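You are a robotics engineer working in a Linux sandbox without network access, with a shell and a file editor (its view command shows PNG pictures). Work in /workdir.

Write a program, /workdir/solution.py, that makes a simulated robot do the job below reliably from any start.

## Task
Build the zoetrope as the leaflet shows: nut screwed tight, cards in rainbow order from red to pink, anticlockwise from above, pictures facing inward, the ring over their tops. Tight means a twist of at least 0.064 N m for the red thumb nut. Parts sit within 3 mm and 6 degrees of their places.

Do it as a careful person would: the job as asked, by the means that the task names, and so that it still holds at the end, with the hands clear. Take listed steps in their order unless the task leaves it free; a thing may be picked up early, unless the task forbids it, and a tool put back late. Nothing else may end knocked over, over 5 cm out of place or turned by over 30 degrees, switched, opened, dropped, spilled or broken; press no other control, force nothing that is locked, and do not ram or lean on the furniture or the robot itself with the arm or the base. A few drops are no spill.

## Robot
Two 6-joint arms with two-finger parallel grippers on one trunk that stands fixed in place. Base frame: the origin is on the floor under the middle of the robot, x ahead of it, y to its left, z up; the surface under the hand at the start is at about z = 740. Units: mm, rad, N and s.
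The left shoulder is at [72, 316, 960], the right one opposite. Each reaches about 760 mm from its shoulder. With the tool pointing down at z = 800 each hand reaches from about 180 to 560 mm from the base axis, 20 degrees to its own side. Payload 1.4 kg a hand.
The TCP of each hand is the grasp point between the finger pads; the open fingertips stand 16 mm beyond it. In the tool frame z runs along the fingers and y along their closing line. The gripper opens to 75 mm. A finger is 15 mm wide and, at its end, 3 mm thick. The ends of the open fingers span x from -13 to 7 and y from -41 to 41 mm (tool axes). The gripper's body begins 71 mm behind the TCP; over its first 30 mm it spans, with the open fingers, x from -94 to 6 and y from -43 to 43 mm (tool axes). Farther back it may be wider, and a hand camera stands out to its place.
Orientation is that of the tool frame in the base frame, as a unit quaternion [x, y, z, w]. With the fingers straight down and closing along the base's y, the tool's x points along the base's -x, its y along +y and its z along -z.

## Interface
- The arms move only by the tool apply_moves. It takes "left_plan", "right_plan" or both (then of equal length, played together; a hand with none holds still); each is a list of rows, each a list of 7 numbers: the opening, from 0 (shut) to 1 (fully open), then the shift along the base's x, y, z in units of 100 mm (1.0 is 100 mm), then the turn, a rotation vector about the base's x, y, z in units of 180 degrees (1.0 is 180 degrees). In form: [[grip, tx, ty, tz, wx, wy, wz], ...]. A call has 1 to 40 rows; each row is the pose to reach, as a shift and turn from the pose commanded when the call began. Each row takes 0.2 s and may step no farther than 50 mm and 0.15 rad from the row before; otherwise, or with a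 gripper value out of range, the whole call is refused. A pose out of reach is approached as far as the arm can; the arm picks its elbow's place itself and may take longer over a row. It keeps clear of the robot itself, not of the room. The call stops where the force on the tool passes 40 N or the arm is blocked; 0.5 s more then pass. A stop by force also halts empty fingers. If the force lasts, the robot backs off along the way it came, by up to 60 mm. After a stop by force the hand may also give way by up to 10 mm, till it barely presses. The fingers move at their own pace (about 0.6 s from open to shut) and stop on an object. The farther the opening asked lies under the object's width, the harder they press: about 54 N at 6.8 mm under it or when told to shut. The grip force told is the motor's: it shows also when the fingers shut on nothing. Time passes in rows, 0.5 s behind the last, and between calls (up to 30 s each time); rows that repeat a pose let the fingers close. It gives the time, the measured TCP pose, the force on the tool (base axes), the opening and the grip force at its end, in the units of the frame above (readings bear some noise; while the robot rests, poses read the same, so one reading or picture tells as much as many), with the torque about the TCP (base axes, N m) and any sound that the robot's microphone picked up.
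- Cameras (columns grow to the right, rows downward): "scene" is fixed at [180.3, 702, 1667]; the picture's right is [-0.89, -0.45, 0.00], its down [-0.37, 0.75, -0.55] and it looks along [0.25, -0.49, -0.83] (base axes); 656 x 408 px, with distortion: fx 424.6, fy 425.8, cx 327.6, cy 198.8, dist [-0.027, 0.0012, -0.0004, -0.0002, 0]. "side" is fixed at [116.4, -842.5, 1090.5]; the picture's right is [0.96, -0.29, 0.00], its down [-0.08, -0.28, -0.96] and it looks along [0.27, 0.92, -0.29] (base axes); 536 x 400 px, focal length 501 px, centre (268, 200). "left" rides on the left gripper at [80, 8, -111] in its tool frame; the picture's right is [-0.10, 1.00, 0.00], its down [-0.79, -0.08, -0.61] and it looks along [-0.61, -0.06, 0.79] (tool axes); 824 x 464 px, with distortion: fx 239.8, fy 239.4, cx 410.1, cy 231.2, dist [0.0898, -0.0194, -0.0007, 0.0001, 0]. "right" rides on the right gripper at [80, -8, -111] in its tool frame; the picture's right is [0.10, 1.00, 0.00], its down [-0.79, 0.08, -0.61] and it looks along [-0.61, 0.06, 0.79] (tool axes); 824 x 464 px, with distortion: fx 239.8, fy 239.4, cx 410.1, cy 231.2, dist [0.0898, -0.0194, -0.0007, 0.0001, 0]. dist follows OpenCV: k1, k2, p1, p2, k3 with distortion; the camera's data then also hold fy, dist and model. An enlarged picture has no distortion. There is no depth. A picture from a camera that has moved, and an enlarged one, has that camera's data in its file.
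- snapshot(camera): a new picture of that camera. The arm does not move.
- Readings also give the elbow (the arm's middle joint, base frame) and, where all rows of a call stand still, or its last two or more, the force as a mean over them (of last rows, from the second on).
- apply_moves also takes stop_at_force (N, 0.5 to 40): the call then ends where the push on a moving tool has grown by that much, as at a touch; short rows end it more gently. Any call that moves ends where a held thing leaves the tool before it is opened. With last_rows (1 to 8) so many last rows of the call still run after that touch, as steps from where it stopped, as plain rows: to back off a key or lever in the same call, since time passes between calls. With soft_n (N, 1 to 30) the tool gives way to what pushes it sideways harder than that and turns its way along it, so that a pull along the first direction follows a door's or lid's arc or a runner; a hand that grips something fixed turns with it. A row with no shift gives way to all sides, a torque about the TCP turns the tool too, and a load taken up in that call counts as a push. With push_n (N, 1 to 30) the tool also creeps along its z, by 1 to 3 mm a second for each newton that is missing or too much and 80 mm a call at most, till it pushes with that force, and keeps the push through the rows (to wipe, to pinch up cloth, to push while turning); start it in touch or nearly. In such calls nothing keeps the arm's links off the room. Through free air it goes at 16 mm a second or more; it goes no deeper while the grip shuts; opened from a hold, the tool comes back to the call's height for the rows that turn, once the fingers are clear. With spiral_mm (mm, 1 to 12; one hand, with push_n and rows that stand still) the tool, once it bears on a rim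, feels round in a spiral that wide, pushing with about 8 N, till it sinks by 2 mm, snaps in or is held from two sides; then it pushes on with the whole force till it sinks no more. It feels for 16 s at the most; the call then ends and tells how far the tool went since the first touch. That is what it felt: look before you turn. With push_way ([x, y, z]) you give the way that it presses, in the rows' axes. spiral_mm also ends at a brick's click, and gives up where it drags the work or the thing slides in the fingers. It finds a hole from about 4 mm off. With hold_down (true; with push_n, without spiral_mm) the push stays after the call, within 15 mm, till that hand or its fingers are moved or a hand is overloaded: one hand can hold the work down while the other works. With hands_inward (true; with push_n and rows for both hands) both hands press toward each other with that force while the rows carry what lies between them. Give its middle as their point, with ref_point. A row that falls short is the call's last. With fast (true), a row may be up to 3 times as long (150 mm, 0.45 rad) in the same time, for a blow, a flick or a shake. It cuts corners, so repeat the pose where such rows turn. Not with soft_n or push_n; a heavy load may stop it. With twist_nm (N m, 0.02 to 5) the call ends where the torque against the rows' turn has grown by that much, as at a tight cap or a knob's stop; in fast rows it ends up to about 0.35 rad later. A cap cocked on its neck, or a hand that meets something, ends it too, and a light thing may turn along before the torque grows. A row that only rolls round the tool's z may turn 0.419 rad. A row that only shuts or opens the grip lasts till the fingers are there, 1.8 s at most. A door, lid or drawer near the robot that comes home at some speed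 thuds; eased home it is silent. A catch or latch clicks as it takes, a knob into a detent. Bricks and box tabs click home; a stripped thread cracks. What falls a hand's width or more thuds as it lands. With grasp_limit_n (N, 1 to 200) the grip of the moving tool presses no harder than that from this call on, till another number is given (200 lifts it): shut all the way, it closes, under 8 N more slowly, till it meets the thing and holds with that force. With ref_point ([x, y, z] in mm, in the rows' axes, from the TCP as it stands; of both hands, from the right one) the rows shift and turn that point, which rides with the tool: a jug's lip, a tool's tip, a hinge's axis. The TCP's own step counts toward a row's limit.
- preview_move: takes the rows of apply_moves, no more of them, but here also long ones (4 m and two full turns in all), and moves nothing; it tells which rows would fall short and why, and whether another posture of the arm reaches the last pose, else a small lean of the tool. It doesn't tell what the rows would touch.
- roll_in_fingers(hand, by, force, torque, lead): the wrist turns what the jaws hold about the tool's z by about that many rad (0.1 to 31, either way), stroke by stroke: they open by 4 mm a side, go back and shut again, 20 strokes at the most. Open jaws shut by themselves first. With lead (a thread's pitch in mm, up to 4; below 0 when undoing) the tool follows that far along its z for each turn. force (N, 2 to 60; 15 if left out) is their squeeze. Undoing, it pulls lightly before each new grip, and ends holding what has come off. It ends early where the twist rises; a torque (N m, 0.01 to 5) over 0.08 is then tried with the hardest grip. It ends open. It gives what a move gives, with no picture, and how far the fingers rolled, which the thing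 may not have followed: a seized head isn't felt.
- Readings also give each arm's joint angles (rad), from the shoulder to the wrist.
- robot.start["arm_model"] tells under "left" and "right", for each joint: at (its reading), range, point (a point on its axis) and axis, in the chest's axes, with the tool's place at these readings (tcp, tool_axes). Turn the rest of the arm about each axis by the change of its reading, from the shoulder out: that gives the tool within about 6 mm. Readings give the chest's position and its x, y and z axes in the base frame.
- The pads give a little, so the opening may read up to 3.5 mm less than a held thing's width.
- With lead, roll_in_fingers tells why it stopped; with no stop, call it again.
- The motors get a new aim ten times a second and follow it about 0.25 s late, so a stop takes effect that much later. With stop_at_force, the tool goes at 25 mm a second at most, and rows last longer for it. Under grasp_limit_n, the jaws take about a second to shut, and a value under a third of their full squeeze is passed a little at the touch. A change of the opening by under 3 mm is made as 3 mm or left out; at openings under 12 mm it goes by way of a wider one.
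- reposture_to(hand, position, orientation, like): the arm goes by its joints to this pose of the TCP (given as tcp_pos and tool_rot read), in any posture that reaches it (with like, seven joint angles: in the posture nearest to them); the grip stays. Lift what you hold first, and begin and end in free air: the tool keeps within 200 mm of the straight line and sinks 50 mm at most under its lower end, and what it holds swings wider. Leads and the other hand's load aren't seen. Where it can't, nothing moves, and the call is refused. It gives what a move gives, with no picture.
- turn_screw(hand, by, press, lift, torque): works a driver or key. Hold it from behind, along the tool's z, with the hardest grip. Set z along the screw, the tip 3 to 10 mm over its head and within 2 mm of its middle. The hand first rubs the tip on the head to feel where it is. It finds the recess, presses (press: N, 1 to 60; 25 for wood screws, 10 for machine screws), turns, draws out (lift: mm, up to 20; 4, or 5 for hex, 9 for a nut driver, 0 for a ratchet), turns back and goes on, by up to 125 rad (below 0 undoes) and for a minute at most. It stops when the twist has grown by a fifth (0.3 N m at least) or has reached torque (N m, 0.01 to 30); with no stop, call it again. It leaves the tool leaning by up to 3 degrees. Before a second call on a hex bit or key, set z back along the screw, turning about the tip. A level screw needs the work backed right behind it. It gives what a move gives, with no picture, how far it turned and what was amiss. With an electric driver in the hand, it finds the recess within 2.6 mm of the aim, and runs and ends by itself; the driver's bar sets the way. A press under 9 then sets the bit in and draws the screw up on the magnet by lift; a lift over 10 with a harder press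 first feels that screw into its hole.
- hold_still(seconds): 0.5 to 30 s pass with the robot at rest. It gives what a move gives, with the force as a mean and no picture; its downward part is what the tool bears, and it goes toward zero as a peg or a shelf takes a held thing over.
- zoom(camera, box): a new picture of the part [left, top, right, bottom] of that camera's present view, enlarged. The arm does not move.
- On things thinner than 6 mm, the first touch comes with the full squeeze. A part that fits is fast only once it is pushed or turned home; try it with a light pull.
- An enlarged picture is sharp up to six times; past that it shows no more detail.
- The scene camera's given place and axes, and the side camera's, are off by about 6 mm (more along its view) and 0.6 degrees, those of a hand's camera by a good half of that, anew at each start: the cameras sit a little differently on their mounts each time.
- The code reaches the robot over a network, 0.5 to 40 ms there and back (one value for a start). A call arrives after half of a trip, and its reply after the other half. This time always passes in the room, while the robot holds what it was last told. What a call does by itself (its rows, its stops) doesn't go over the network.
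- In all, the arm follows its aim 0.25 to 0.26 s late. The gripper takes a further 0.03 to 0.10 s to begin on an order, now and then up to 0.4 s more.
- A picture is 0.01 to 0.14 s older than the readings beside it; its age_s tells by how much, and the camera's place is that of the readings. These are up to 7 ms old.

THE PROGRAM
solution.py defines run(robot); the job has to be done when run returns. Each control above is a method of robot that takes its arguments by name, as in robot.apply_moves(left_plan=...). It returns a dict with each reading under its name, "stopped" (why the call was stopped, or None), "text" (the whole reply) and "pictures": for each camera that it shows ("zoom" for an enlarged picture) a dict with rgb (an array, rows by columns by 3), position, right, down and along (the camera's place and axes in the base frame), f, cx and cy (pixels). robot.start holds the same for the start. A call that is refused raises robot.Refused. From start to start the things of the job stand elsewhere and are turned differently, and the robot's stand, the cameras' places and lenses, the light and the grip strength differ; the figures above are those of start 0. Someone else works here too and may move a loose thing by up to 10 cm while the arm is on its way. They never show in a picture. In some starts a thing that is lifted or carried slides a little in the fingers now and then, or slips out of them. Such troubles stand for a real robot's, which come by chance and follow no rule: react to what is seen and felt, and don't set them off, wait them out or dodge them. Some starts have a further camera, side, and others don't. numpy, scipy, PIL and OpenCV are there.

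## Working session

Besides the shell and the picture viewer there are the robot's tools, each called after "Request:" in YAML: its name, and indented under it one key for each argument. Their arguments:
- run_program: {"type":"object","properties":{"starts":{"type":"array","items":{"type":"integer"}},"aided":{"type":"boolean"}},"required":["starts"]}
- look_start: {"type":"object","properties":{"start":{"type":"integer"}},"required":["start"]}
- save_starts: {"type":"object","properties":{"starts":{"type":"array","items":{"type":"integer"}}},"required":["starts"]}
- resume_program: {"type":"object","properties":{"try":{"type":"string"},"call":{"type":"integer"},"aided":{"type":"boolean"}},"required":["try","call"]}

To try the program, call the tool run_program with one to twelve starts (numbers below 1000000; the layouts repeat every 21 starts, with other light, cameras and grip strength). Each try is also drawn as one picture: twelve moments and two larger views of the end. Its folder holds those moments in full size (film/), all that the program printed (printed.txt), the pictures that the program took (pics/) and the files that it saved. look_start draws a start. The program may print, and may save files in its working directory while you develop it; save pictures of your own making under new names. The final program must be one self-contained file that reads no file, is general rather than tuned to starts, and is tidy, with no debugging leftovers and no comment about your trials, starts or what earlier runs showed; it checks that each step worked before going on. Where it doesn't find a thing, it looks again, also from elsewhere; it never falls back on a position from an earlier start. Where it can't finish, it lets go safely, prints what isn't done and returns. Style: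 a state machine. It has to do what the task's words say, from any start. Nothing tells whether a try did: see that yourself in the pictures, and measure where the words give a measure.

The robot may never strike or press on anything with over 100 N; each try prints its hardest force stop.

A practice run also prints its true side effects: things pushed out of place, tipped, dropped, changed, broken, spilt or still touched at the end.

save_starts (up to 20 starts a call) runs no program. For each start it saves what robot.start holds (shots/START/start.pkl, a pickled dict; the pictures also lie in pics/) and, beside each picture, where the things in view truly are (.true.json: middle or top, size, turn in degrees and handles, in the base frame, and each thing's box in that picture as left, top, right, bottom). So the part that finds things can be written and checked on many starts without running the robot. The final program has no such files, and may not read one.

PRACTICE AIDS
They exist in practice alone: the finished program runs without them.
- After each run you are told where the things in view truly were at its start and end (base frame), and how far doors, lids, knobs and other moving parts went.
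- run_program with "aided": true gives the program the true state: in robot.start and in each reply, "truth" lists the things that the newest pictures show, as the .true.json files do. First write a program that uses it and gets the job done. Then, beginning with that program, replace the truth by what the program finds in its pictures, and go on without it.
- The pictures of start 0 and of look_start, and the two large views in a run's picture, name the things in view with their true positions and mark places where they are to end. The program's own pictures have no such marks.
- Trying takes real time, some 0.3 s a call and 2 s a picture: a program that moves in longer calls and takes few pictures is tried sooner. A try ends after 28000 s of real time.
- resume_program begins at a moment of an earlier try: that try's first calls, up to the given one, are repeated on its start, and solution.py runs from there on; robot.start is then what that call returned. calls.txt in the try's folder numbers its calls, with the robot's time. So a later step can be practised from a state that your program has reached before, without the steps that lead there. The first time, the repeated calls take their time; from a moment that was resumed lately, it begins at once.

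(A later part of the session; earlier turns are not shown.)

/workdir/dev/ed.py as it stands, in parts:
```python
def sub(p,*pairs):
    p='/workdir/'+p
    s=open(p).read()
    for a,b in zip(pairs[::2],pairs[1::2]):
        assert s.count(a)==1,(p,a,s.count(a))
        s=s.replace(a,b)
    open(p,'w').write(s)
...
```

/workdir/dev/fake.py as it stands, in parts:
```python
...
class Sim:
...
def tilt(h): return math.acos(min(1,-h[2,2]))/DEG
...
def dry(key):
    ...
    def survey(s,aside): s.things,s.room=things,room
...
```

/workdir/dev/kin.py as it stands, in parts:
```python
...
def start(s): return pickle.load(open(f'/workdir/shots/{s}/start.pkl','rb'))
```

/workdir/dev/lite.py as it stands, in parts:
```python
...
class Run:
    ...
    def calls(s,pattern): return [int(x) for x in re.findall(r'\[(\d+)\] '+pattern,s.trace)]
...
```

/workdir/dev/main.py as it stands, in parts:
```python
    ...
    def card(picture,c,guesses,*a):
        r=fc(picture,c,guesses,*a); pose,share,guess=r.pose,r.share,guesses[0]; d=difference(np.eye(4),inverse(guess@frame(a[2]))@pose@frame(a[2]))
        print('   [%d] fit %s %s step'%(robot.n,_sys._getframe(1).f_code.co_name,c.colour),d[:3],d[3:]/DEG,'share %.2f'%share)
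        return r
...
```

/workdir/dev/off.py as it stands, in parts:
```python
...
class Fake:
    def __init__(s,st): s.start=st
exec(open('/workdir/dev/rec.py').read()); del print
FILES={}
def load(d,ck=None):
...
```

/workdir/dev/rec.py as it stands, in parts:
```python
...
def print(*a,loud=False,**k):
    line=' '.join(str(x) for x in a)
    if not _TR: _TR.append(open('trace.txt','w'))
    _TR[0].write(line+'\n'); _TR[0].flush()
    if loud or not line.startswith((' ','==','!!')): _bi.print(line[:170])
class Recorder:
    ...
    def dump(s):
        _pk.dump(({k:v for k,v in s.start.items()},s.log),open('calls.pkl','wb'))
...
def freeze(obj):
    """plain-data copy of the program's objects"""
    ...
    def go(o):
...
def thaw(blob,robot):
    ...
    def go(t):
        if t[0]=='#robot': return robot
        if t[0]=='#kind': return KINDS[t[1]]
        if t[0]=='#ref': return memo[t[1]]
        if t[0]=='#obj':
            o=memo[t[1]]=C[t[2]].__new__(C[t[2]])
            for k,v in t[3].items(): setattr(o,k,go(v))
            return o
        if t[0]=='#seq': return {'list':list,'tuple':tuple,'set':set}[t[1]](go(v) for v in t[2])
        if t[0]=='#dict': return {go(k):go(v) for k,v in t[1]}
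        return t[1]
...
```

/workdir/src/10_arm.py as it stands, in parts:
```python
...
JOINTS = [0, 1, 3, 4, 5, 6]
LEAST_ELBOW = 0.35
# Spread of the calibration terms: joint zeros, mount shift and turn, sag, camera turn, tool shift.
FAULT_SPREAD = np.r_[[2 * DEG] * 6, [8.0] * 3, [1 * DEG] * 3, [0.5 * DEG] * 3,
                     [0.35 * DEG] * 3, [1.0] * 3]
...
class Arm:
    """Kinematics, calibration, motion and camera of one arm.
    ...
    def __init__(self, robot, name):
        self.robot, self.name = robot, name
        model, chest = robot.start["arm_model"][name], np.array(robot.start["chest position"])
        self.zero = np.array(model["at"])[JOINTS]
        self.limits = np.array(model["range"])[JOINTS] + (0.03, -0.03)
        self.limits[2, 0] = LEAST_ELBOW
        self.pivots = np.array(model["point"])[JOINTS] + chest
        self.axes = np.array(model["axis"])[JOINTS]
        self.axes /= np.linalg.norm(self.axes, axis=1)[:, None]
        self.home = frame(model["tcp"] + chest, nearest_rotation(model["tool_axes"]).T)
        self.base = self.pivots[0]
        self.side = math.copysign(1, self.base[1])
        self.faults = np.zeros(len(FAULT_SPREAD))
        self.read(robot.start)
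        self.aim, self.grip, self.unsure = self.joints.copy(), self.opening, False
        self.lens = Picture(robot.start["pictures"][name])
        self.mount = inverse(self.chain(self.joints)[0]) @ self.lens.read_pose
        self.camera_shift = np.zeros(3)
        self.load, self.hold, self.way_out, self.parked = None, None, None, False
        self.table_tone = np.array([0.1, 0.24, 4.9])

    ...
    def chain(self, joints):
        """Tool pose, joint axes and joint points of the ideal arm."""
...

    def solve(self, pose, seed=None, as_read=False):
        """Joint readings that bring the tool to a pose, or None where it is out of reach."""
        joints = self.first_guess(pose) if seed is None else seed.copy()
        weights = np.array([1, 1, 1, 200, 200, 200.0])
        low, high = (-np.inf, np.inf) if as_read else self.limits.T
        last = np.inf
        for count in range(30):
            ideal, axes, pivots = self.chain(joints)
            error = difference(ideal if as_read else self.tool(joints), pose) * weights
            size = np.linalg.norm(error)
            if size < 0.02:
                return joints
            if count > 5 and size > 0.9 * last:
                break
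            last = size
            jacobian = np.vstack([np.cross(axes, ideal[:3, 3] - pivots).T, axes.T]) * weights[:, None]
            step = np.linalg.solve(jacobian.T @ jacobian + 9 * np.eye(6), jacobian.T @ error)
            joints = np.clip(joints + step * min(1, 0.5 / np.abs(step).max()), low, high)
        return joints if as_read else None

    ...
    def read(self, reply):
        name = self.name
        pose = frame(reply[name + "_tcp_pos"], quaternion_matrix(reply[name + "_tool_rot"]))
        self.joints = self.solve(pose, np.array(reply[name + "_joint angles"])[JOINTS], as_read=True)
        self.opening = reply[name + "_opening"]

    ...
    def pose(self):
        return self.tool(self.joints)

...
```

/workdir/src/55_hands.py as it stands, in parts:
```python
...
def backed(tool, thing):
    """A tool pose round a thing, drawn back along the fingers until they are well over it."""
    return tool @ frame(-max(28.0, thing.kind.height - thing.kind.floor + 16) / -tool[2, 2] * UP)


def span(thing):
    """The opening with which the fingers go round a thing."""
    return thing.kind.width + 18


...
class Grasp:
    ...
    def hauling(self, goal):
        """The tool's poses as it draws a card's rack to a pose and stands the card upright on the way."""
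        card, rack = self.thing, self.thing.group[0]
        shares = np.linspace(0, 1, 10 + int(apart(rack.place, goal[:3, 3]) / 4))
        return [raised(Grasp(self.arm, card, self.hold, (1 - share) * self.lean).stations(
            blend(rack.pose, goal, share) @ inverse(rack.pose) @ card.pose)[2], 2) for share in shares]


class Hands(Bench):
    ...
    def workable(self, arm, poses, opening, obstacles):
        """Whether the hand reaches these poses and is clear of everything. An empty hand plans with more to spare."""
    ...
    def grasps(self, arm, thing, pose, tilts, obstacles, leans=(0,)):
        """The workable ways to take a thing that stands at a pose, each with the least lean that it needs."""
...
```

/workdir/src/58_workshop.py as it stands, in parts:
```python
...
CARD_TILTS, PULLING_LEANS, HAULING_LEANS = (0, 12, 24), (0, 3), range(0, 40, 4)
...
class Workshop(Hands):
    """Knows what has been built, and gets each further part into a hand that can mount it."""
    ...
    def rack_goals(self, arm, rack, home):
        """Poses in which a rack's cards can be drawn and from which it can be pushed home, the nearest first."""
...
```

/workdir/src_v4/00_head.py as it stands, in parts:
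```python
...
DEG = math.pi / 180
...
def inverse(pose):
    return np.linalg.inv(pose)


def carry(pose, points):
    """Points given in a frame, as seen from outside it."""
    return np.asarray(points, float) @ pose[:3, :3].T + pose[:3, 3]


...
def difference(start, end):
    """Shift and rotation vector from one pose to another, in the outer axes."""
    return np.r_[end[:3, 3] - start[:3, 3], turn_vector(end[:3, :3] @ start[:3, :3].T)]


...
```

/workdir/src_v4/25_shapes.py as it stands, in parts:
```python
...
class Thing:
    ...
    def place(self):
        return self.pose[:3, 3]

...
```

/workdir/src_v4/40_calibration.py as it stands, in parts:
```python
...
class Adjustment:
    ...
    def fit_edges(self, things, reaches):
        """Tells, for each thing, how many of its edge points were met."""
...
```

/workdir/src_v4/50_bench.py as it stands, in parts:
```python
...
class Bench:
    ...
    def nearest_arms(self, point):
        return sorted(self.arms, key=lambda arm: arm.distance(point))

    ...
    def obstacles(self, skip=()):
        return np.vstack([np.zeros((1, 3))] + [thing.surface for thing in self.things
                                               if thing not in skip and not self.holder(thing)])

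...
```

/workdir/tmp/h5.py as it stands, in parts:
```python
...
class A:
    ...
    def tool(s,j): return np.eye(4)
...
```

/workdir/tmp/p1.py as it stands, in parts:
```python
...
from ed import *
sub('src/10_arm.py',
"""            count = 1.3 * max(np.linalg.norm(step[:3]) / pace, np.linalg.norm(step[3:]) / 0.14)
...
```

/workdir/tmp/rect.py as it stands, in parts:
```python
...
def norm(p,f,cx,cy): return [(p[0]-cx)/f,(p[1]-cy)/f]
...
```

```bash
cd /workdir && cat > tmp/j4.py <<'EOF'
import sys; sys.path.insert(0,'/workdir/dev')
from lite import *
import collections
out=pickle.load(open('tmp/j2.pkl','rb')); g=collections.defaultdict(list)
for o in out: g[o[0]].append(o)
rows=[]
for run in g:
    if run.startswith('039'): continue
    d='runs/'+run; st,log=pickle.load(open(d+'/calls.pkl','rb')); del log
    job=thaw(open(sorted(glob.glob(d+'/ck_*.pkl'))[0],'rb').read(),Fake(st))
    for arm in job.shop.arms:
        pts=[]
        for o in g[run]:
            if o[1]!=arm.name: continue
            cmd=np.array(o[3:9])*DEG; q=cmd+np.array(o[9:15])*DEG
            if q[2]>55*DEG or q[3]<74*DEG: continue
            ideal,ax,pv=arm.chain(q); pose=arm.tool(q); e=difference(ideal,pose)[3:]@ax[3]/DEG
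            w=carry(pose@inverse(ideal),pv[3]); u=(pv[3]-pv[1])/np.linalg.norm(pv[3]-pv[1]); dl=(w-pv[3])@u
            blocked=o[12]<-1.5 and o[15]>0.22
            pts.append((o[2],q[0]/DEG,q[2]/DEG,q[3]/DEG,e,dl,blocked,o[12],o[15])); rows.append((run,arm.name)+pts[-1])
        if pts:
            P=np.array(pts); print(run,arm.name,'e %.1f..%.1f dl %.1f..%.1f'%(P[:,4].min(),P[:,4].max(),P[:,5].min(),P[:,5].max()),'min q3 %.0f'%P[:,2].min())
            s=P[:,3]-0.33*P[:,2]
            for i in list(np.argsort(-s)[:2])+list(np.flatnonzero(P[:,6])[:3]): print('      call %d q1 %.0f q3 %.1f q4 %.1f e %.1f dl %.1f blocked %d err %.1f T %.2f'%tuple(P[i]))
pickle.dump(rows,open('tmp/j4.pkl','wb'))
EOF
python3 tmp/j4.py
```

```text
040_start0 left e 0.6..0.9 dl -1.9..-0.2 min q3 26
      call 195 q1 12 q3 29.0 q4 83.6 e 0.6 dl -1.8 blocked 0 err 0.9 T 0.03
      call 170 q1 4 q3 26.3 q4 78.4 e 0.6 dl -1.7 blocked 0 err 1.5 T 0.04
040_start0 right e 2.5..3.4 dl 0.9..4.0 min q3 49
      call 33 q1 52 q3 50.1 q4 82.7 e 3.4 dl 4.0 blocked 0 err -0.8 T 0.02
      call 27 q1 12 q3 49.1 q4 76.3 e 2.5 dl 0.9 blocked 0 err -0.0 T 0.04
040_start11 left e -1.4..-1.3 dl -1.6..-1.3 min q3 36
      call 99 q1 23 q3 36.0 q4 82.8 e -1.4 dl -1.6 blocked 0 err -0.7 T 0.02
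      call 17 q1 52 q3 49.2 q4 83.3 e -1.3 dl -1.3 blocked 0 err -0.1 T 0.05
040_start11 right e 0.5..0.8 dl 4.9..5.5 min q3 43
      call 33 q1 51 q3 49.1 q4 83.4 e 0.8 dl 4.9 blocked 0 err -0.0 T 0.02
      call 161 q1 19 q3 42.6 q4 77.7 e 0.6 dl 5.1 blocked 0 err -0.4 T 0.04
040_start17 left e -3.7..-3.6 dl -6.9..-2.7 min q3 37
      call 17 q1 52 q3 48.8 q4 83.6 e -3.6 dl -2.7 blocked 0 err 0.1 T 0.06
      call 44 q1 20 q3 37.1 q4 77.7 e -3.6 dl -6.6 blocked 0 err -0.7 T 0.06
040_start17 right e 5.1..5.8 dl 4.7..4.8 min q3 49
      call 33 q1 52 q3 49.7 q4 82.8 e 5.8 dl 4.8 blocked 0 err -0.7 T 0.06
      call 27 q1 12 q3 48.8 q4 76.8 e 5.1 dl 4.7 blocked 0 err 0.4 T 0.02
040_start3 left e -3.6..-1.3 dl -2.0..5.2 min q3 36
      call 201 q1 4 q3 36.0 q4 83.5 e -3.6 dl -1.8 blocked 0 err 0.2 T 0.04
      call 17 q1 51 q3 48.9 q4 83.5 e -3.3 dl 2.7 blocked 0 err 0.1 T 0.01
040_start3 right e -1.6..-0.9 dl -2.6..-0.4 min q3 41
      call 33 q1 52 q3 48.0 q4 83.9 e -0.9 dl -0.4 blocked 0 err 0.5 T 0.04
      call 620 q1 -20 q3 41.2 q4 76.9 e -1.6 dl -2.6 blocked 0 err -0.1 T 0.03
040_start4 left e -3.4..-2.2 dl -5.2..-1.3 min q3 39
      call 156 q1 47 q3 39.4 q4 81.7 e -2.8 dl -1.5 blocked 0 err 0.6 T 0.05
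      call 17 q1 51 q3 48.0 q4 84.2 e -2.7 dl -1.3 blocked 0 err 0.8 T 0.03
040_start4 right e 3.6..4.1 dl 3.5..5.0 min q3 33
      call 33 q1 51 q3 48.6 q4 83.4 e 4.1 dl 5.0 blocked 0 err 0.0 T 0.04
      call 570 q1 41 q3 43.1 q4 81.4 e 3.9 dl 4.7 blocked 0 err -0.5 T 0.02
040_start7 left e -1.0..-0.4 dl -3.6..0.5 min q3 36
      call 209 q1 16 q3 37.3 q4 80.7 e -0.7 dl -1.1 blocked 0 err 0.6 T 0.04
      call 17 q1 51 q3 49.2 q4 83.1 e -0.4 dl 0.5 blocked 0 err -0.3 T 0.04
040_start7 right e 2.3..2.8 dl 2.7..4.5 min q3 49
      call 33 q1 52 q3 48.7 q4 83.4 e 2.8 dl 4.5 blocked 0 err -0.0 T 0.05
      call 646 q1 39 q3 51.3 q4 79.2 e 2.5 dl 3.9 blocked 0 err 0.2 T 0.06
041_start23 left e 3.1..3.4 dl -1.6..0.1 min q3 28
      call 371 q1 -3 q3 28.0 q4 79.4 e 3.2 dl -0.6 blocked 1 err -5.5 T 0.51
      call 386 q1 -2 q3 39.4 q4 82.5 e 3.1 dl -0.7 blocked 0 err -1.8 T 0.11
      call 371 q1 -3 q3 28.0 q4 79.4 e 3.2 dl -0.6 blocked 1 err -5.5 T 0.51
041_start23 right e 4.0..4.4 dl -1.4..0.9 min q3 49
      call 33 q1 51 q3 49.3 q4 83.1 e 4.4 dl 0.9 blocked 0 err -0.4 T 0.06
      call 27 q1 12 q3 49.5 q4 76.3 e 4.0 dl -1.4 blocked 0 err -0.0 T 0.08
041_start25 left e -3.3..-2.2 dl -6.1..-1.8 min q3 36
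      call 655 q1 -7 q3 36.4 q4 83.1 e -3.3 dl -6.1 blocked 0 err 0.4 T 0.04
      call 341 q1 -4 q3 38.0 q4 80.3 e -2.2 dl -4.6 blocked 0 err 0.2 T 0.02
041_start25 right e 3.8..4.3 dl 3.7..5.7 min q3 32
      call 778 q1 40 q3 34.0 q4 82.2 e 4.1 dl 4.8 blocked 1 err -3.2 T 0.62
      call 756 q1 40 q3 40.3 q4 82.1 e 4.1 dl 5.0 blocked 0 err 0.2 T 0.06
      call 778 q1 40 q3 34.0 q4 82.2 e 4.1 dl 4.8 blocked 1 err -3.2 T 0.62
041_start32 left e -2.1..-0.7 dl -3.3..-0.7 min q3 27
      call 405 q1 5 q3 27.2 q4 85.5 e -2.1 dl -3.3 blocked 0 err -1.8 T 0.05
      call 241 q1 40 q3 33.3 q4 83.1 e -1.3 dl -1.7 blocked 0 err 0.1 T 0.06
041_start32 right e 0.6..0.9 dl 3.5..3.8 min q3 49
      call 35 q1 51 q3 49.0 q4 83.2 e 0.9 dl 3.5 blocked 0 err -0.3 T 0.04
      call 29 q1 12 q3 49.6 q4 76.0 e 0.6 dl 3.8 blocked 0 err -0.4 T 0.06
041_start38 left e -4.2..-3.9 dl -8.3..-3.0 min q3 30
      call 338 q1 -5 q3 30.0 q4 82.2 e -4.1 dl -8.3 blocked 0 err -0.4 T 0.06
      call 581 q1 -7 q3 38.1 q4 81.8 e -4.1 dl -8.1 blocked 0 err -0.9 T 0.03
041_start38 right e 5.4..5.8 dl 3.5..4.8 min q3 50
      call 35 q1 52 q3 49.6 q4 82.9 e 5.8 dl 3.5 blocked 0 err -0.6 T 0.03
      call 29 q1 12 q3 49.6 q4 76.0 e 5.4 dl 4.8 blocked 0 err -0.4 T 0.04
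042_start29 left e 0.3..1.0 dl -1.0..1.6 min q3 32
      call 479 q1 -14 q3 35.7 q4 86.2 e 0.3 dl 0.7 blocked 0 err 0.4 T 0.03
      call 609 q1 -7 q3 32.1 q4 81.7 e 0.8 dl 0.9 blocked 0 err -0.5 T 0.07
042_start29 right e -0.1..0.4 dl -2.5..-1.1 min q3 33
      call 89 q1 55 q3 33.3 q4 85.4 e 0.4 dl -1.8 blocked 0 err 0.6 T 0.06
      call 82 q1 54 q3 33.5 q4 85.2 e 0.4 dl -1.8 blocked 0 err 1.1 T 0.05
042_start44 left e 3.1..3.4 dl -3.7..-2.0 min q3 19
      call 572 q1 38 q3 31.2 q4 82.5 e 3.3 dl -3.3 blocked 1 err -8.5 T 0.60
      call 366 q1 -5 q3 32.8 q4 81.1 e 3.1 dl -2.5 blocked 0 err -0.4 T 0.11
      call 470 q1 -15 q3 19.4 q4 76.5 e 3.4 dl -2.0 blocked 1 err -9.1 T 1.51
      call 572 q1 38 q3 31.2 q4 82.5 e 3.3 dl -3.3 blocked 1 err -8.5 T 0.60
042_start44 right e 3.8..4.2 dl -2.4..1.9 min q3 47
      call 35 q1 52 q3 48.5 q4 83.5 e 4.2 dl 1.9 blocked 0 err -0.0 T 0.08
      call 642 q1 37 q3 47.5 q4 79.6 e 4.0 dl 0.1 blocked 0 err 0.5 T 0.04
042_start53 left e -1.9..-1.3 dl -3.2..-1.1 min q3 27
      call 578 q1 -45 q3 33.5 q4 85.4 e -1.4 dl -1.7 blocked 0 err 0.5 T 0.06
      call 211 q1 40 q3 32.1 q4 83.8 e -1.4 dl -1.8 blocked 0 err -0.5 T 0.06
042_start53 right e 0.4..0.8 dl 3.3..4.0 min q3 41
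      call 35 q1 52 q3 48.3 q4 83.6 e 0.7 dl 3.7 blocked 0 err 0.2 T 0.05
      call 558 q1 49 q3 41.3 q4 78.5 e 0.8 dl 3.3 blocked 0 err -0.5 T 0.06
042_start59 left e -4.0..-3.7 dl -8.3..-2.9 min q3 36
      call 664 q1 -17 q3 38.6 q4 83.1 e -4.0 dl -8.3 blocked 0 err 0.6 T 0.05
      call 665 q1 -17 q3 38.7 q4 83.1 e -4.0 dl -8.3 blocked 0 err 0.6 T 0.03
042_start59 right e 5.0..5.7 dl 3.2..5.4 min q3 34
      call 733 q1 43 q3 34.5 q4 80.3 e 5.7 dl 3.8 blocked 1 err -4.3 T 0.50
      call 734 q1 43 q3 34.5 q4 80.3 e 5.7 dl 3.8 blocked 1 err -4.3 T 0.50
      call 720 q1 -8 q3 35.8 q4 76.4 e 5.0 dl 5.4 blocked 1 err -1.7 T 0.35
      call 721 q1 -8 q3 35.5 q4 76.4 e 5.0 dl 5.4 blocked 1 err -1.7 T 0.36
      call 722 q1 -8 q3 35.5 q4 76.4 e 5.0 dl 5.4 blocked 1 err -1.7 T 0.35
```

```bash
cd /workdir && cat src/40_calibration.py dev/fake.py dev/ed.py; cp -r src src_v5
```

```text
# ---------------------------------------------------------------- calibration

# How far a single view may stray from the calibrated arm.
VIEW_SPREAD = np.r_[[0.7] * 3, [0.15 * DEG] * 3]
ROUND_PARTS = {"stand": 1, "turntable": 1, "ring": 1, "nut": 1, "collar": 2}


class Adjustment:
    """Fits both arms' faults and the things' places on the table to many pictures at once."""

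    def __init__(self, arms, pictures):
        self.arms, self.pictures = arms, pictures
        self.strays = np.zeros((len(pictures), 6))
        self.slopes = [self.fault_slopes(picture) for picture in pictures]

    @staticmethod
    def camera(picture, faults=None):
        return picture.arm.tool(picture.joints, faults) @ picture.arm.camera_in_tool(faults)

    def fault_slopes(self, picture):
        back, size = inverse(self.camera(picture)), FAULT_SPREAD * 0.01
        moved = [back @ self.camera(picture, picture.arm.faults + change) for change in np.diag(size)]
        return np.array([difference(np.eye(4), pose) for pose in moved]).T / size

    def relocate(self):
        for picture, stray in zip(self.pictures, self.strays):
            picture.locate()
            picture.pose = picture.pose @ nudge(stray)

    def improve(self, things, sightings, tolerance):
        """One step of robust least squares on sightings given as (picture, thing, sighting)."""
        count = len(FAULT_SPREAD)
        spread = np.r_[np.tile(FAULT_SPREAD, 2), np.tile(VIEW_SPREAD, len(self.pictures)),
                       np.ravel([(100, 100, 0.1 if thing.name == "rack" else 1e-4) for thing in things])]
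        state = np.r_[self.arms[0].faults, self.arms[1].faults, self.strays.ravel(), np.zeros(3 * len(things))]
        matrix, vector = np.diag(1 / spread ** 2), state / spread ** 2
        first_thing = 2 * count + self.strays.size
        for view, index, sighting in sightings:
            picture = self.pictures[view]
            in_camera = inverse(picture.pose) @ things[index].pose
            a, b = sighting.normal_equations(in_camera, tolerance)
            by_camera = -into_frame(in_camera)
            slopes = np.c_[by_camera @ self.slopes[view], by_camera, np.eye(6)[:, [0, 1, 5]]]
            terms = np.r_[self.arms.index(picture.arm) * count + np.arange(count),
                          2 * count + 6 * view + np.arange(6), first_thing + 3 * index + np.arange(3)]
            matrix[np.ix_(terms, terms)] += slopes.T @ a @ slopes
            vector[terms] += slopes.T @ b
        state = state - np.linalg.solve(matrix, vector)
        self.arms[0].faults, self.arms[1].faults = state[:count], state[count:2 * count]
        self.strays = state[2 * count:first_thing].reshape(-1, 6)
        for thing, (x, y, yaw) in zip(things, state[first_thing:].reshape(-1, 3)):
            thing.pose = thing.pose @ upright(x, y, 0, yaw)
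        self.relocate()

    def fit_edges(self, things, reaches):
        """Tells, for each thing, how many of its edge points were met."""
        for reach in reaches:
            sightings = []
            for (view, picture), (index, thing) in itertools.product(enumerate(self.pictures), enumerate(things)):
                sighting = Sighting.of_edges(picture, inverse(picture.pose) @ thing.pose, thing.kind.outlines, reach)
                if len(sighting.points) >= max(6, 0.4 * sighting.expected):
                    sightings.append((view, index, sighting))
            for tolerance in (reach / 1.5, reach / 3):
                self.improve(things, sightings, tolerance)
        hits = np.zeros(len(things))
        for view, index, sighting in sightings:
            hits[index] += sighting.hits(inverse(self.pictures[view].pose) @ things[index].pose, 1.0)
        return hits


def clusters(spots, radius):
    """Middles and weights of the groups among (place, score) pairs, the best first."""
    spots, groups = list(spots), []
    while spots:
        places, weights = np.array([p for p, _ in spots]), np.array([s for _, s in spots]) ** 3
        near = np.linalg.norm(places[:, None] - places, axis=-1) < radius
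        members = near[np.argmax(near @ weights)]
        groups.append((np.average(places[members], 0, weights[members]), weights[members].sum()))
        spots = [spot for spot, taken in zip(spots, members) if not taken]
    return groups


def find_racks(charts, stand):
    """The long wooden bars."""
    weights = [chart.shown * chart.steepness for chart in charts]
    votes = [is_made_of("wood", chart.tones) * 1.0 - is_made_of("table", chart.tones) for chart in charts]
    evidence = (sum(w * v for w, v in zip(weights, votes)) / (sum(weights) + 0.05)).astype(np.float32)
    evidence[np.linalg.norm(GRID - stand.place, axis=-1) < 75] = -1
    span = np.arange(-54, 55) * CELL
    angles, scores = np.arange(0, 180, 3) * DEG, []
    for angle in angles:
        along = np.abs(span[:, None] * math.cos(angle) + span * math.sin(angle))
        across = np.abs(span * math.cos(angle) - span[:, None] * math.sin(angle))
        inside, rim = (along < 135) & (across < 25), (along < 155) & (across < 40)
        kernel = (inside * 2.0 - rim) / inside.sum()
        scores.append(cv2.filter2D(evidence, -1, kernel.astype(np.float32), borderType=cv2.BORDER_CONSTANT))
    best, turned = np.max(scores, 0), np.argmax(scores, 0)
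    racks = []
    while len(racks) < 2 and best.max() > 0.5:
        index = np.unravel_index(best.argmax(), best.shape)
        racks.append(Thing("rack", upright(*GRID[index][:2], TABLE, angles[turned[index]])))
        local = np.abs(carry(inverse(racks[-1].pose), GRID))
        best[(local[..., 0] < 220) & (local[..., 1] < 50)] = 0
    return racks


def calibrate(arms, pictures):
    """Calibrates both arms on the things that the pictures show, and returns those things."""
    adjustment = Adjustment(arms, pictures)
    charts = [Chart(picture) for picture in pictures]
    things, sightings = [], []
    for name in ("stand", "turntable", "ring", "nut"):
        spots = [(view, *spot) for view, chart in enumerate(charts) for spot in chart.find(KINDS[name], 0.4)[:1]]
        for middle, _ in clusters([spot[1:] for spot in spots], 90)[:1]:
            sightings += [(view, len(things), Sighting.of_middle(pictures[view], pictures[view].pixel_of(place)))
                          for view, place, _ in spots if apart(place, middle) < 130]
            things.append(Thing(name, upright(*middle[:2])))
    for tolerance in (40, 25, 15, 10, 7, 5, 4):
        adjustment.improve(things, sightings, tolerance)
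    adjustment.fit_edges(things, (14, 9, 6))
    charts, things = [Chart(picture) for picture in pictures], []
    for name, count in ROUND_PARTS.items():
        spots = [spot for chart in charts for spot in chart.find(KINDS[name], 0.55)]
        things += [Thing(name, upright(*middle[:2])) for middle, _ in clusters(spots, 20)[:count]]
    if things and things[0].name == "stand":
        things += find_racks(charts, things[0])
    hits = adjustment.fit_edges(things, (8, 5, 3, 2))
    return [thing for thing, count in zip(things, hits) if count >= 12]


def calibrate_fingers(arm, picture):
    """Finds where the camera sits against the fingers."""
    fit = Fit(picture, np.eye(4), finger_outlines(picture.opening), [3.0] * 3 + [1e-4] * 3, 6, None,
              arm.camera_in_tool())
    if fit.share > 0.4:
        arm.camera_shift = arm.camera_shift - fit.pose[:3, 3]
    return fit.share > 0.4
"""kinematic dry run of the planning: python3 dev/fake.py 0,1,r5,... [-v]"""
import sys; sys.path.insert(0,'/workdir/dev')
from off import *
ROOMS=pickle.load(open('/workdir/tmp/rooms.pkl','rb'))
FAR={11:(688,274,21),17:(650,462,26),12:(568,361,-9),15:(532,459,-10)}
NAMES={'stan':'stand','coll':'collar','turn':'turntable','ring':'ring','nut':'nut','rack':'rack'}
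def known(s):
    out=[]
    for t in layout(s):
        if 'card' in t['name'] and 'rack' not in t['name']: continue
        n=NAMES.get(t['name'].split()[-1][:4])
        if n: out.append((n,t['centre'][0],t['centre'][1],t['yaw']*DEG if n=='rack' else 0))
    if sum(o[0]=='rack' for o in out)<2:
        f=glob.glob('/workdir/runs/0*_start%d/ck_00[34]*.pkl'%s)
        if f and s not in FAR:
            blob=pickle.loads(open(sorted(f)[-1],'rb').read())
            j=thaw(open(sorted(f)[-1],'rb').read(),None); B=getattr(j,'hands',None) or j.shop
            r=max(B.named('rack'),key=lambda r:r.place[0]); out.append(('rack',*r.place[:2],heading(r.pose[:3,0])))
        else: out.append(('rack',*FAR[s][:2],(90+FAR[s][2])*DEG))
    return out
def mk(o): return Thing(o[0],upright(o[1],o[2],TABLE,o[3]))
def make(key):
    if not key.startswith('r'):
        s=int(key); things=[mk(o) for o in known(s)]; room=ROOMS.get(s)
    else:
        rng=np.random.default_rng(int(key[1:])); room=None
        while True:
            s=rng.integers(20); base=known(s)
            things=[mk((n,x+rng.normal(0,8),y+rng.normal(0,15),a+rng.normal(0,0.06))) for n,x,y,a in base if n=='rack']
            edge=min(o[1]-(KINDS[o[0]].outer if o[0]!='rack' else 30) for o in base)
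            ok=True
            for n in('stand','turntable','ring','collar','collar','nut'):
                for k in range(200):
                    o=[o for o in known(rng.integers(20)) if o[0]==n]; o=o[rng.integers(len(o))]
                    t=mk((n,o[1]+rng.normal(0,25),o[2]+rng.normal(0,25),0))
                    pts=np.vstack([u.surface for u in things])
                    if Hands.elbow_room(t,t.place,pts)>(30 if t.kind.outer<20 else 20) and t.place[0]-t.kind.outer>edge and min(apart(t.place,(60,300)),apart(t.place,(60,-300)))<712: things.append(t); break
                else: ok=False
            if ok: break
    if room is None:
        edge=min(t.surface[:,0].min() for t in things)-25
        room=np.clip(np.minimum(np.minimum(GRID[...,0]-edge,edge+480-GRID[...,0]),GRID[...,1]+520),0,None)
    racks=sorted([t for t in things if t.name=='rack'],key=lambda r:r.place[0])
    for rack,cols in zip(racks,(('red','pink','yellow','blue'),('teal','orange','purple','green'))):
        if rack.pose[1,0]<0: rack.pose=rack.pose@upright(0,0,0,math.pi)
        for along,c in zip(RACK_SLOTS,cols):
            t=Thing('card',np.eye(4)); t.join(rack,frame((along,0,RACK_FLOOR))); t.colour,t.label=c,c+' card'; things.append(t)
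    return things,room
class Sim:
    Refused=RuntimeError
    def __init__(s): s.start=pickle.load(open('/workdir/shots/0/start.pkl','rb')); s.t=0; s.calls=0
LOG=[]; TARGET=[None]
def play(a,path,grip=None,**o):
    a.grip=a.grip if grip is None else grip
    poses=[a.chain(j)[0] for j in [a.aim]+list(path)]
    for p,q in zip(poses,poses[1:]):
        d=difference(p,q); k=3 if o.get('fast') else 1
        assert np.linalg.norm(d[:3])<50*k and np.linalg.norm(d[3:])<0.15*k,('row too long',d)
    a.robot.t+=0.2*len(path)+1; a.robot.calls+=1
    a.aim=path[-1].copy(); a.joints=a.aim.copy()
    if a.grip==0:
        near=[t for t in SHOP.things if t.kind.width and np.linalg.norm(t.surface-a.pose[:3,3],axis=1).min()<20]
        t=a.load or TARGET[0] or (min(near,key=lambda t:np.linalg.norm(t.surface-carry(a.pose,8*UP),axis=1).min()-5*(t.name=='nut')) if near else None)
        a.opening=t.kind.width-0.5 if t else 0
    else: a.opening=a.grip
    return 'twist_nm' in o
Arm.play=play
Arm.snapshot=lambda a:None
Bench.glance=lambda s,a,p:None
Bench.look=lambda s,a,t,reach=8:(t.move_to(t.resting),True)[1]
Bench.standing_card=lambda s,a,c,x,y:c.pose
def lal(s,a): a.load.move_to(a.pose@a.hold)
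Bench.look_at_load=lal
Bench.find_in=lambda s,p,t:True
Job.height_on_spindle=lambda s,t,g: NUT_SEAT if t.name=='nut' else g
Job.thread_holds=lambda s,f:True
Job.ring_miss=lambda s:np.zeros(3)
Bench.peek=lambda s,a,t:None
Job.touch_down=lambda s:s.arm.move_by(-16*UP)
_st=Job.stroke
Job.stroke=lambda s,a:(_st(s,a),4.0)[1]
Job.card_corners=lambda s,c,f=Job.card_corners:f(s,c)
_pick,_put,_drag,_spin=Hands.pick,Hands.put,Hands.drag,Job.spin_by
def tilt(h): return math.acos(min(1,-h[2,2]))/DEG
def pick(s,g):
    LOG.append('%s%s%s%s'%(g.arm.name[0].upper(),(g.thing.colour or g.thing.name)[:3],'t%.0f'%tilt(g.hold) if tilt(g.hold)>1 else '','/%.0f'%(g.lean/DEG) if g.lean else '')); TARGET[0]=g.thing; _pick(s,g); TARGET[0]=None
def put(s,a,p): LOG[-1]+='>%d,%d'%(p[0],p[1]); _put(s,a,p)
def drag(s,a,t,h,sh): LOG.append('DRAG %s %.0f t%.0f'%(t.name,np.linalg.norm(sh),tilt(h))); _drag(s,a,t,h,sh)
def spin(s,g,a): LOG.append('SPIN %.0f'%(a/DEG)); _spin(s,g,a)
Hands.pick,Hands.put,Hands.drag,Job.spin_by=pick,put,drag,spin
_haul,_push=Hands.haul,Hands.push
def haul(s,g,goal):
    r=g.thing.group[0]; d=difference(r.pose,goal); LOG.append('HAUL %s/%.0f %.0f,%.0f y%.0f'%(g.thing.colour[:3],g.lean/DEG,d[0],d[1],d[5]/DEG)); TARGET[0]=g.thing; _haul(s,g,goal); TARGET[0]=None
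def push(s,a,r,h,t): _push(s,a,r,h,t); LOG.append('PUSH t%.0f rest %.0f'%(t/DEG,apart(r.place,h)))
Hands.haul,Hands.push=haul,push
def dry(key):
    global SHOP
    things,room=make(key); r=Sim(); job=Job(r); SHOP=job.shop; LOG.clear()
    if '-v' in sys.argv: print(' | '.join('%s %d,%d'%(t.name[:4],*t.place[:2])+(' y%d'%(heading(t.pose[:3,0])/DEG) if t.name=='rack' else '') for t in things if not t.colour))
    def survey(s,aside): s.things,s.room=things,room
    Bench.survey=survey
    import off; out=[]; off.print=lambda *a:out.append(' '.join(map(str,a)))
    t=time.time()
    try: job.run()
    finally: del off.print
    print(key,'OK' if len(out)==1 else 'TROUBLE' if out[-1].startswith('The z') else 'FAILED','%.0fs cpu, %d calls %.0fs:'%(time.time()-t,r.calls,r.t),' '.join(LOG) if len(out)>1 or '-q' not in sys.argv else '')
    for l in list(dict.fromkeys(out[:-1]))[:4]: print('     ',l)
    return job
if __name__=='__main__':
    for k in sys.argv[1].split(','): dry(k)
def sub(p,*pairs):
    p='/workdir/'+p
    s=open(p).read()
    for a,b in zip(pairs[::2],pairs[1::2]):
        assert s.count(a)==1,(p,a,s.count(a))
        s=s.replace(a,b)
    open(p,'w').write(s)
def between(p,a,b,new):
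    p='/workdir/'+p
    s=open(p).read(); assert s.count(a)==1,(a,s.count(a)); i=s.index(a); j=s.index(b,i+len(a)) if b else len(s)
    open(p,'w').write(s[:i]+new+s[j:])
```

```bash
cd /workdir
python3 - <<'EOF'
import sys; sys.path.insert(0,'/workdir/dev')
from ed import *
sub('src/10_arm.py',
'LEAST_ELBOW = 0.35\n','STRAIGHT_ELBOW, LEAST_ELBOW = 14 * DEG, 28 * DEG\n',
'        self.limits[2, 0] = LEAST_ELBOW\n','',
'        self.faults = np.zeros(len(FAULT_SPREAD))\n','        self.faults, self.inward = np.zeros(len(FAULT_SPREAD)), 0.0\n',
'''    def solve(self, pose, seed=None, as_read=False):''','''    def note_pitch(self):
        """Notes how much farther inward the tool of the stretched arm points than it reads."""
        joints = np.array([0, 55, 40, 80, 90, 0]) * DEG
        ideal, axes, _ = self.chain(joints)
        self.inward = max(0.0, difference(ideal, self.tool(joints))[3:] @ axes[3])

    def clamp(self, joints):
        """Readings short of the joints' stops, which elbow and wrist meet the sooner the more the tool points inward."""
        joints = np.clip(joints, *self.limits.T)
        joints[2] = max(joints[2], LEAST_ELBOW + self.inward)
        joints[3] = min(joints[3], self.limits[3, 1] - self.inward * (1 + 0.35 / (joints[2] - STRAIGHT_ELBOW)))
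        return joints

    def solve(self, pose, seed=None, as_read=False):''',
'''        low, high = (-np.inf, np.inf) if as_read else self.limits.T
''','',
'''            joints = np.clip(joints + step * min(1, 0.5 / np.abs(step).max()), low, high)
''','''            joints = joints + step * min(1, 0.5 / np.abs(step).max())
            joints = joints if as_read else self.clamp(joints)
''')
sub('src/40_calibration.py','''    hits = adjustment.fit_edges(things, (8, 5, 3, 2))
''','''    hits = adjustment.fit_edges(things, (8, 5, 3, 2))
    for arm in arms:
        arm.note_pitch()
''')
sub('dev/fake.py','''    def survey(s,aside): s.things,s.room=things,room
''','''    def survey(s,aside):
        s.things,s.room=things,room
        for k,run in (('-f','042_start59'),('-g','042_start44'),('-h','041_start23')):
            if k in sys.argv:
                j=thaw(open(sorted(glob.glob('/workdir/runs/%s/ck_*.pkl'%run))[0],'rb').read(),None)
                for a,b in zip(s.arms,j.shop.arms): a.faults=b.faults
        for a in s.arms: a.note_pitch()
''')
sub('dev/rec.py','''            for k,v in t[3].items(): setattr(o,k,go(v))
''','''            for k,v in t[3].items(): setattr(o,k,go(v))
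            if t[2]=='Arm' and 'inward' not in t[3]: o.note_pitch(); o.limits[2,0]=0.06
''')
EOF
python3 - <<'EOF'
import sys; sys.path.insert(0,'/workdir/dev')
from off import *
st=pickle.load(open('/workdir/shots/0/start.pkl','rb')); a=Arm(Fake(st),'left'); print(a.limits/DEG); a.note_pitch(); print(a.inward/DEG)
EOF
(timeout 560 python3 -u dev/fake.py 0,1,2,3,4,5,6,7,8,9,10,11,12,13,14,15,16,17,18,19 -f > tmp/f_f.txt 2>&1 &
timeout 560 python3 -u dev/fake.py 0,1,2,3,4,5,6,7,8,9,10,11,12,13,14,15,16,17,18,19 -g > tmp/f_g.txt 2>&1; wait); cat tmp/f_f.txt tmp/f_g.txt | cut -c1-260
```

```text
[[-146.28  171.28]
 [ -86.28  116.28]
 [   3.72  173.28]
 [ -86.28   86.28]
 [   3.72  176.28]
 [-116.28  116.28]]
0.637552569158298
0 OK 12s cpu, 241 calls 617s: Lcol>285,40 Lsta>372,88 Lcol Rturt20 Lcol Lnut Lblu Ltea Lgre/3 Lyel Lpurt24 Lpin Lred SPIN 30 Lora Rrin
1 OK 19s cpu, 251 calls 627s: Lnut>330,-65 Lstat20>372,52 Lcol Rturt20 Rcolt38>585,-35 Rcolt30 Lnut Lblu Lteat24/3 Lgre Lyel Lpur Lpint12 SPIN 45 Lredt12 Lorat24 Rrin
2 OK 20s cpu, 252 calls 640s: Lstat20>372,34 Lcol Lnut>390,160 Rturt20 Lcol Lnut HAUL ora/8 -30,-2 y0 Lblu Lteat12 Lgre/3 Lyelt12 Lpurt24 Lpin Lredt12 SPIN 45 Lorat12/3 Rrin
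3 OK 33s cpu, 255 calls 655s: Lstat20>378,28 DRAG collar 45 t50 Lcolt44>585,55 Lcolt30 Rturt20 Lcolt38>630,220 Lcolt30 Lnut Lblu Ltea Lgre Lyelt12 Lpur Lpin Lredt12 SPIN 45 Lorat12 Rrin
4 OK 35s cpu, 267 calls 680s: Lstat10>420,64 Rcolt20 Rnutt10>405,-65 Rturt38>615,-125 Rturt30 Lcolt20 Lnut HAUL ora/12 -48,1 y0 Lblu Ltea Lgre/3 Lyelt12 Lpurt24 Lpint12 SPIN 60 Lredt12 Lora PUSH t20 rest 0 Rrin
5 OK 19s cpu, 244 calls 616s: Lsta>372,88 Rcolt20 Rturt20 DRAG collar 30 t50 Lcolt38>585,70 Lcolt30 Lnut Lblu Ltea SPIN 30 Lgret24 Lyel Lpurt12 Lpin Lred Lora Rrin
6 OK 14s cpu, 257 calls 644s: Lnut>465,175 Lstat20>408,70 Lcol Rturt20 Rcolt38>645,-275 Rcolt30 Lnut Lblu Lteat12/3 Lgre/3 Lyelt12 Lpurt12/3 Lpin Lredt12 SPIN 45 Lorat12/3 Rrin
7 OK 27s cpu, 282 calls 723s: Lstat10>414,70 Lcol Lnutt20>525,115 Lturt44>630,190 Lturt30 Rcolt38>615,-95 Rcolt30 Lnut HAUL pur/12 -47,-12 y-14 Lblut12 Ltea Lgret24/3 Lyel SPIN 150 Lpur/3 Lpin Lred Lora/3 PUSH t20 rest 0 Rrin
8 OK 26s cpu, 249 calls 648s: Lstat10>372,58 Rcol Rturt20 Lcolt44>600,85 Lcolt30 Lnut HAUL pur/0 -22,-10 y0 Lblu Lteat24/3 Lgre Lyel Lpur Lpin Lred SPIN 45 Lorat24 Rrin
9 OK 14s cpu, 259 calls 665s: Lcol>360,145 Lstat10>372,40 Lcol Rturt20 Rcolt20 Rnut>360,-125 Lnut HAUL ora/0 -15,4 y0 Lblu Lteat24/3 Lgre Lyelt12 Lpur Lpin Lredt12 SPIN 45 Lorat24 Rrin
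10 OK 25s cpu, 251 calls 642s: Lstat10>372,88 Rcolt30 Rturt20 Rcolt44>585,-35 Rcolt30 Lnut HAUL ora/4 -18,-9 y0 Lblu Ltea Lgre/3 Lyel Lpurt24 Lpin Lred SPIN 30 Lora Rrin
11 FAILED 76s cpu, 128 calls 332s: Lsta>468,154 Lcolt20 DRAG turntable 30 t60 Lturt52>570,25 Lturt30 Lcolt20 DRAG nut 60 t55 Rnutt44>465,-5 Lnut
      haul_rack: a rack cannot be brought within reach
12 OK 18s cpu, 250 calls 629s: Lstat30>372,46 Lcol Rturt20 Rcolt38>585,-35 Rcolt30 Lnut HAUL ora/0 -18,3 y0 Lblu Ltea Lgret24/3 Lyel Lpurt24 SPIN 45 Lpint12 Lred Lora Rrin
13 OK 15s cpu, 250 calls 649s: Lcol>495,70 Lstat30>402,34 Lcolt10 Rturt20 Lcolt10 Lnut HAUL ora/0 -22,-16 y0 Lblut12 Ltea Lgret24/3 Lyel Lpurt24 SPIN 60 Lpint12 Lred Lora Rrin
14 OK 17s cpu, 250 calls 638s: Lstat10>372,4 Lcolt30 Lnut>420,115 Rturt30 Lcolt38>600,85 Lcolt30 Lnut Lblu Lteat24/3 Lgre SPIN 135 Lyel Lpurt12 Lpint12 Lred Lora Rrin
15 OK 12s cpu, 249 calls 666s: Lcol>480,40 Lstat10>372,88 Lcolt10 Rturt30 Lcolt30 Lnut HAUL ora/0 -9,-19 y0 Lblut12 Ltea Lgret24/3 Lyel SPIN -165 Lpurt12 Lpin Lred Lora Rrin
16 OK 12s cpu, 254 calls 649s: Lcolt20>465,-50 Lstat10>372,22 Rcol Rnutt20>480,70 Rturt20 Lcolt20 Lnut Lblu Ltea Lgret24/3 Lyel Lpurt24 SPIN 45 Lpint12 Lred Lora Rrin
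17 OK 46s cpu, 268 calls 698s: Lstat10>420,124 Rcolt30 Rturt30 Lcolt38>615,145 Lcolt30 Lnut HAUL ora/24 -107,-58 y-7 Lblu Ltea/3 Lgre Lyel Lpur Lpint12 SPIN 45 Lredt12 Lorat24 PUSH t30 rest 20 Rrin>435,-140 Lrin
18 OK 28s cpu, 272 calls 726s: Lstat38>414,64 Lcol Rnutt10>405,-65 Lturt52>585,-35 Rturt30 Lcolt10 Lnut HAUL ora/4 -27,-16 y-7 Lblut12 Ltea Lgret24/3 Lyel SPIN -135 Lpurt24 Lpin Lredt12 SPIN -30 Lorat12 Rrin
19 OK 16s cpu, 250 calls 649s: Lcol>300,-20 Lstat10>384,34 Rcol Rturt20 Rcol Rnut>360,-125 Lnut Lblu Ltea Lgre Lyelt12 Lpur Lpin Lredt12 SPIN 45 Lorat12 Rrin
0 OK 12s cpu, 241 calls 619s: Lcol>285,40 Lsta>372,88 Lcol Rturt20 Lcol Lnut Lblu Ltea Lgre/3 Lyel Lpurt12 Lpin Lred SPIN 30 Lora Rrin
1 OK 19s cpu, 251 calls 636s: Lnut>330,-65 Lstat20>372,52 Lcol Rturt20 Rcolt38>585,-35 Rcolt30 Lnut Lblu Lteat24/3 Lgre Lyel Lpur Lpin Lred SPIN 45 Lorat24 Rrin
2 OK 17s cpu, 252 calls 640s: Lstat20>372,34 Lcol Lnut>390,160 Rturt20 Lcol Lnut HAUL ora/4 -24,-1 y0 Lblu Lteat12 Lgre/3 Lyelt12 Lpurt24 Lpin Lredt12 SPIN 45 Lorat12/3 Rrin
3 OK 33s cpu, 255 calls 656s: Lstat20>378,28 DRAG collar 45 t50 Lcolt44>585,55 Lcolt30 Rturt20 Lcolt38>630,220 Lcolt30 Lnut Lblu Ltea Lgre Lyelt12 Lpur Lpin Lredt12 SPIN 45 Lorat12 Rrin
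4 OK 31s cpu, 269 calls 689s: Lstat10>420,64 Rcolt20 Rnutt10>405,-65 Rturt38>615,-125 Rturt30 Lcolt20 Lnut HAUL ora/8 -42,1 y0 Lblu Lteat24 Lgre/3 Lyelt12 Lpurt24 Lpint12 Lredt12 SPIN 45 Lorat12/3 PUSH t20 rest 0 Rrin
5 OK 21s cpu, 244 calls 619s: Lsta>372,88 Rcolt20 Rturt20 DRAG collar 30 t50 Lcolt38>585,70 Lcolt30 Lnut Lblu Ltea Lgret24 Lyel Lpurt12 SPIN 30 Lpin Lred Lora Rrin
6 OK 14s cpu, 257 calls 646s: Lnut>465,175 Lstat20>408,70 Lcol Rturt20 Rcolt38>645,-275 Rcolt30 Lnut Lblu Lteat12/3 Lgre/3 Lyelt12 Lpur/3 Lpin Lredt12 SPIN 45 Lorat12/3 Rrin
7 OK 27s cpu, 282 calls 728s: Lstat10>414,70 Lcol Lnutt20>525,115 Lturt44>630,190 Lturt30 Rcolt38>600,-65 Rcolt30 Lnut HAUL ora/12 -41,-10 y-14 Lblut12 Ltea Lgret24/3 Lyel SPIN 150 Lpur/3 Lpin Lred Lora/3 PUSH t20 rest 0 Rrin
8 OK 25s cpu, 249 calls 648s: Lstat10>372,58 Rcol Rturt20 Lcolt44>600,85 Lcolt30 Lnut HAUL pur/0 -21,2 y0 Lblu Lteat24/3 Lgre Lyel Lpur Lpin Lred SPIN 45 Lorat24 Rrin
9 OK 14s cpu, 259 calls 660s: Lcol>360,145 Lstat10>372,40 Lcol Rturt20 Rcolt20 Rnut>345,-125 Lnut HAUL ora/0 -15,4 y0 Lblu Lteat24/3 Lgre Lyelt12 Lpur Lpin Lredt12 SPIN 45 Lorat24 Rrin
10 OK 25s cpu, 251 calls 642s: Lstat10>372,88 Rcolt30 Rturt20 Rcolt44>585,-35 Rcolt30 Lnut HAUL ora/4 -18,1 y0 Lblu Ltea Lgre/3 Lyel Lpurt24 Lpin Lred SPIN 30 Lora Rrin
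11 FAILED 77s cpu, 128 calls 332s: Lsta>468,154 Lcolt20 DRAG turntable 30 t60 Lturt52>570,25 Lturt30 Lcolt20 DRAG nut 75 t60 Rnutt38>465,-5 Lnut
      haul_rack: a rack cannot be brought within reach
12 OK 17s cpu, 250 calls 637s: Lstat30>372,46 Lcol Rturt20 Rcolt38>585,-35 Rcolt30 Lnut HAUL ora/0 -13,-8 y0 Lblu Ltea Lgret24/3 Lyel Lpurt24 SPIN 45 Lpint12 Lred Lora Rrin
13 OK 14s cpu, 250 calls 653s: Lcol>495,70 Lstat30>402,34 Lcolt10 Rturt20 Lcolt10 Lnut HAUL ora/0 -16,-17 y0 Lblut12 Ltea Lgret24/3 Lyel Lpurt24 SPIN 60 Lpint12 Lred Lora Rrin
14 OK 17s cpu, 250 calls 628s: Lstat10>372,4 Lcolt30 Lnut>420,115 Rturt30 Lcolt38>600,85 Lcolt30 Lnut Lblu Lteat24/3 Lgre Lyel Lpurt12 Lpint12 SPIN 45 Lredt12 Lorat12 Rrin
15 OK 8s cpu, 233 calls 605s: Lcol>480,40 Lstat10>372,88 Lcolt10 Rturt30 Lcolt30 Lnut Lblut12 Ltea Lgret24/3 Lyel Lpurt24 Lpin Lred Lora Rrin
16 OK 12s cpu, 252 calls 647s: Lcolt20>465,-50 Lstat10>372,22 Rcol Rnutt20>480,70 Rturt20 Lcolt20 Lnut Lblu Ltea Lgret24 Lyel Lpurt12 SPIN 45 Lpint12 Lred Lora Rrin
17 OK 42s cpu, 270 calls 701s: Lstat10>420,124 Rcolt30 Rturt30 Lcolt38>615,145 Lcolt30 Lnut HAUL ora/24 -108,-37 y-7 Lblu Ltea/3 Lgre Lyel Lpur/3 Lpin SPIN 45 Lredt12 Lorat24 PUSH t30 rest 0 Rrin>435,-140 Lrin
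18 OK 26s cpu, 260 calls 684s: Lstat38>414,64 Lcol Rnutt10>405,-65 Rturt52>570,-20 Rturt30 Lcolt10 Lnut HAUL ora/0 -13,-30 y0 Lblut12 Ltea Lgret24/3 Lyel SPIN 150 Lpur Lpin Lred Lorat12 Rrin
19 OK 14s cpu, 250 calls 642s: Lcol>300,-20 Lstat10>384,34 Rcol Rturt20 Rcol Rnut>330,-140 Lnut Lblu Ltea Lgre Lyelt12 Lpur Lpin Lredt12 SPIN 45 Lorat12 Rrin
```

```bash
cd /workdir && grep -n "haul\|bring\|drag\|put(\|push" runs/042_start53/trace.txt | head -20; (timeout 500 python3 -u dev/fake.py 11 -v > tmp/f_a.txt 2>&1 &) ; cat > tmp/g2.py <<'EOF'
import sys; sys.path.insert(0,'/workdir/dev')
sys.argv+=['-f']
from fake import *
import fake
dr=Workshop.draw_rack
def draw(s,rack,home):
    arm,around=s.nearest_arms(rack.place)[0],s.obstacles(rack.group)
    handles=[g for card in rack.group[1:] for g in s.grasps(arm,card,card.pose,CARD_TILTS,around,HAULING_LEANS)]
    print('handles',[(g.thing.colour,round(g.lean/DEG),round(fake.tilt(g.hold))) for g in handles])
    for k,goal in zip(range(8),s.rack_goals(arm,rack,home)):
        d=difference(home,goal); print('goal',d[:2],d[5]/DEG,[s.workable(arm,g.hauling(goal)[::-4]+[backed(g.hauling(goal)[-1],g.thing)],span(g.thing),around) for g in handles])
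    print([(t.label,t.place[:2].round()) for t in s.things]); pickle.dump(freeze(s),open('tmp/shop11.pkl','wb'))
    raise SystemExit
Workshop.draw_rack=draw
dry(sys.argv[1])
EOF
python3 tmp/g2.py 11; sleep 20; cat tmp/f_a.txt
```

```text
23: [52 t=93] put(left, [468. 154. 740.])
42: [87 t=129] bring(turntable)
43: [87 t=129] drag(left, turntable, tilt55, [-27.61  11.73   0.  ])
46: [98 t=146] bring(turntable)
50: [109 t=168] put(left, [570.  10. 740.])
89: [181 t=252] bring(nut)
90: [181 t=252] drag(right, nut, tilt60, [-57.75 -16.28   0.  ])
93: [191 t=277] bring(nut)
97: [201 t=301] put(right, [480.  -5. 740.])
182:== checkpoint 325 t=512 next: haul_rack (cpu 0)
183: [325 t=512] haul(left purple card tilt0 lean32, pose)
421: [570 t=822] put(left, [435. 580. 740.])
handles [('orange', 36, 12), ('orange', 32, 24), ('purple', 24, 0), ('purple', 36, 0), ('purple', 28, 12), ('purple', 24, 24), ('green', 20, 0), ('green', 28, 0), ('green', 24, 12), ('green', 24, 12), ('green', 20, 24)]
[('stand', array([468., 154.])), ('collar', array([468., 154.])), ('collar', array([468., 154.])), ('turntable', array([468., 154.])), ('ring', array([ 510., -320.])), ('nut', array([468., 154.])), ('rack', array([457., 394.])), ('rack', array([688., 274.])), ('red card', array([460., 295.])), ('pink card', array([458., 361.])), ('yellow card', array([456., 427.])), ('blue card', array([454., 493.])), ('teal card', array([723., 182.])), ('orange card', array([700., 243.])), ('purple card', array([676., 305.])), ('green card', array([653., 366.]))]
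stan 472,174 | coll 530,41 | coll 585,222 | turn 709,27 | ring 510,-320 | nut 743,-104 | rack 457,394 y92 | rack 688,274 y111
```

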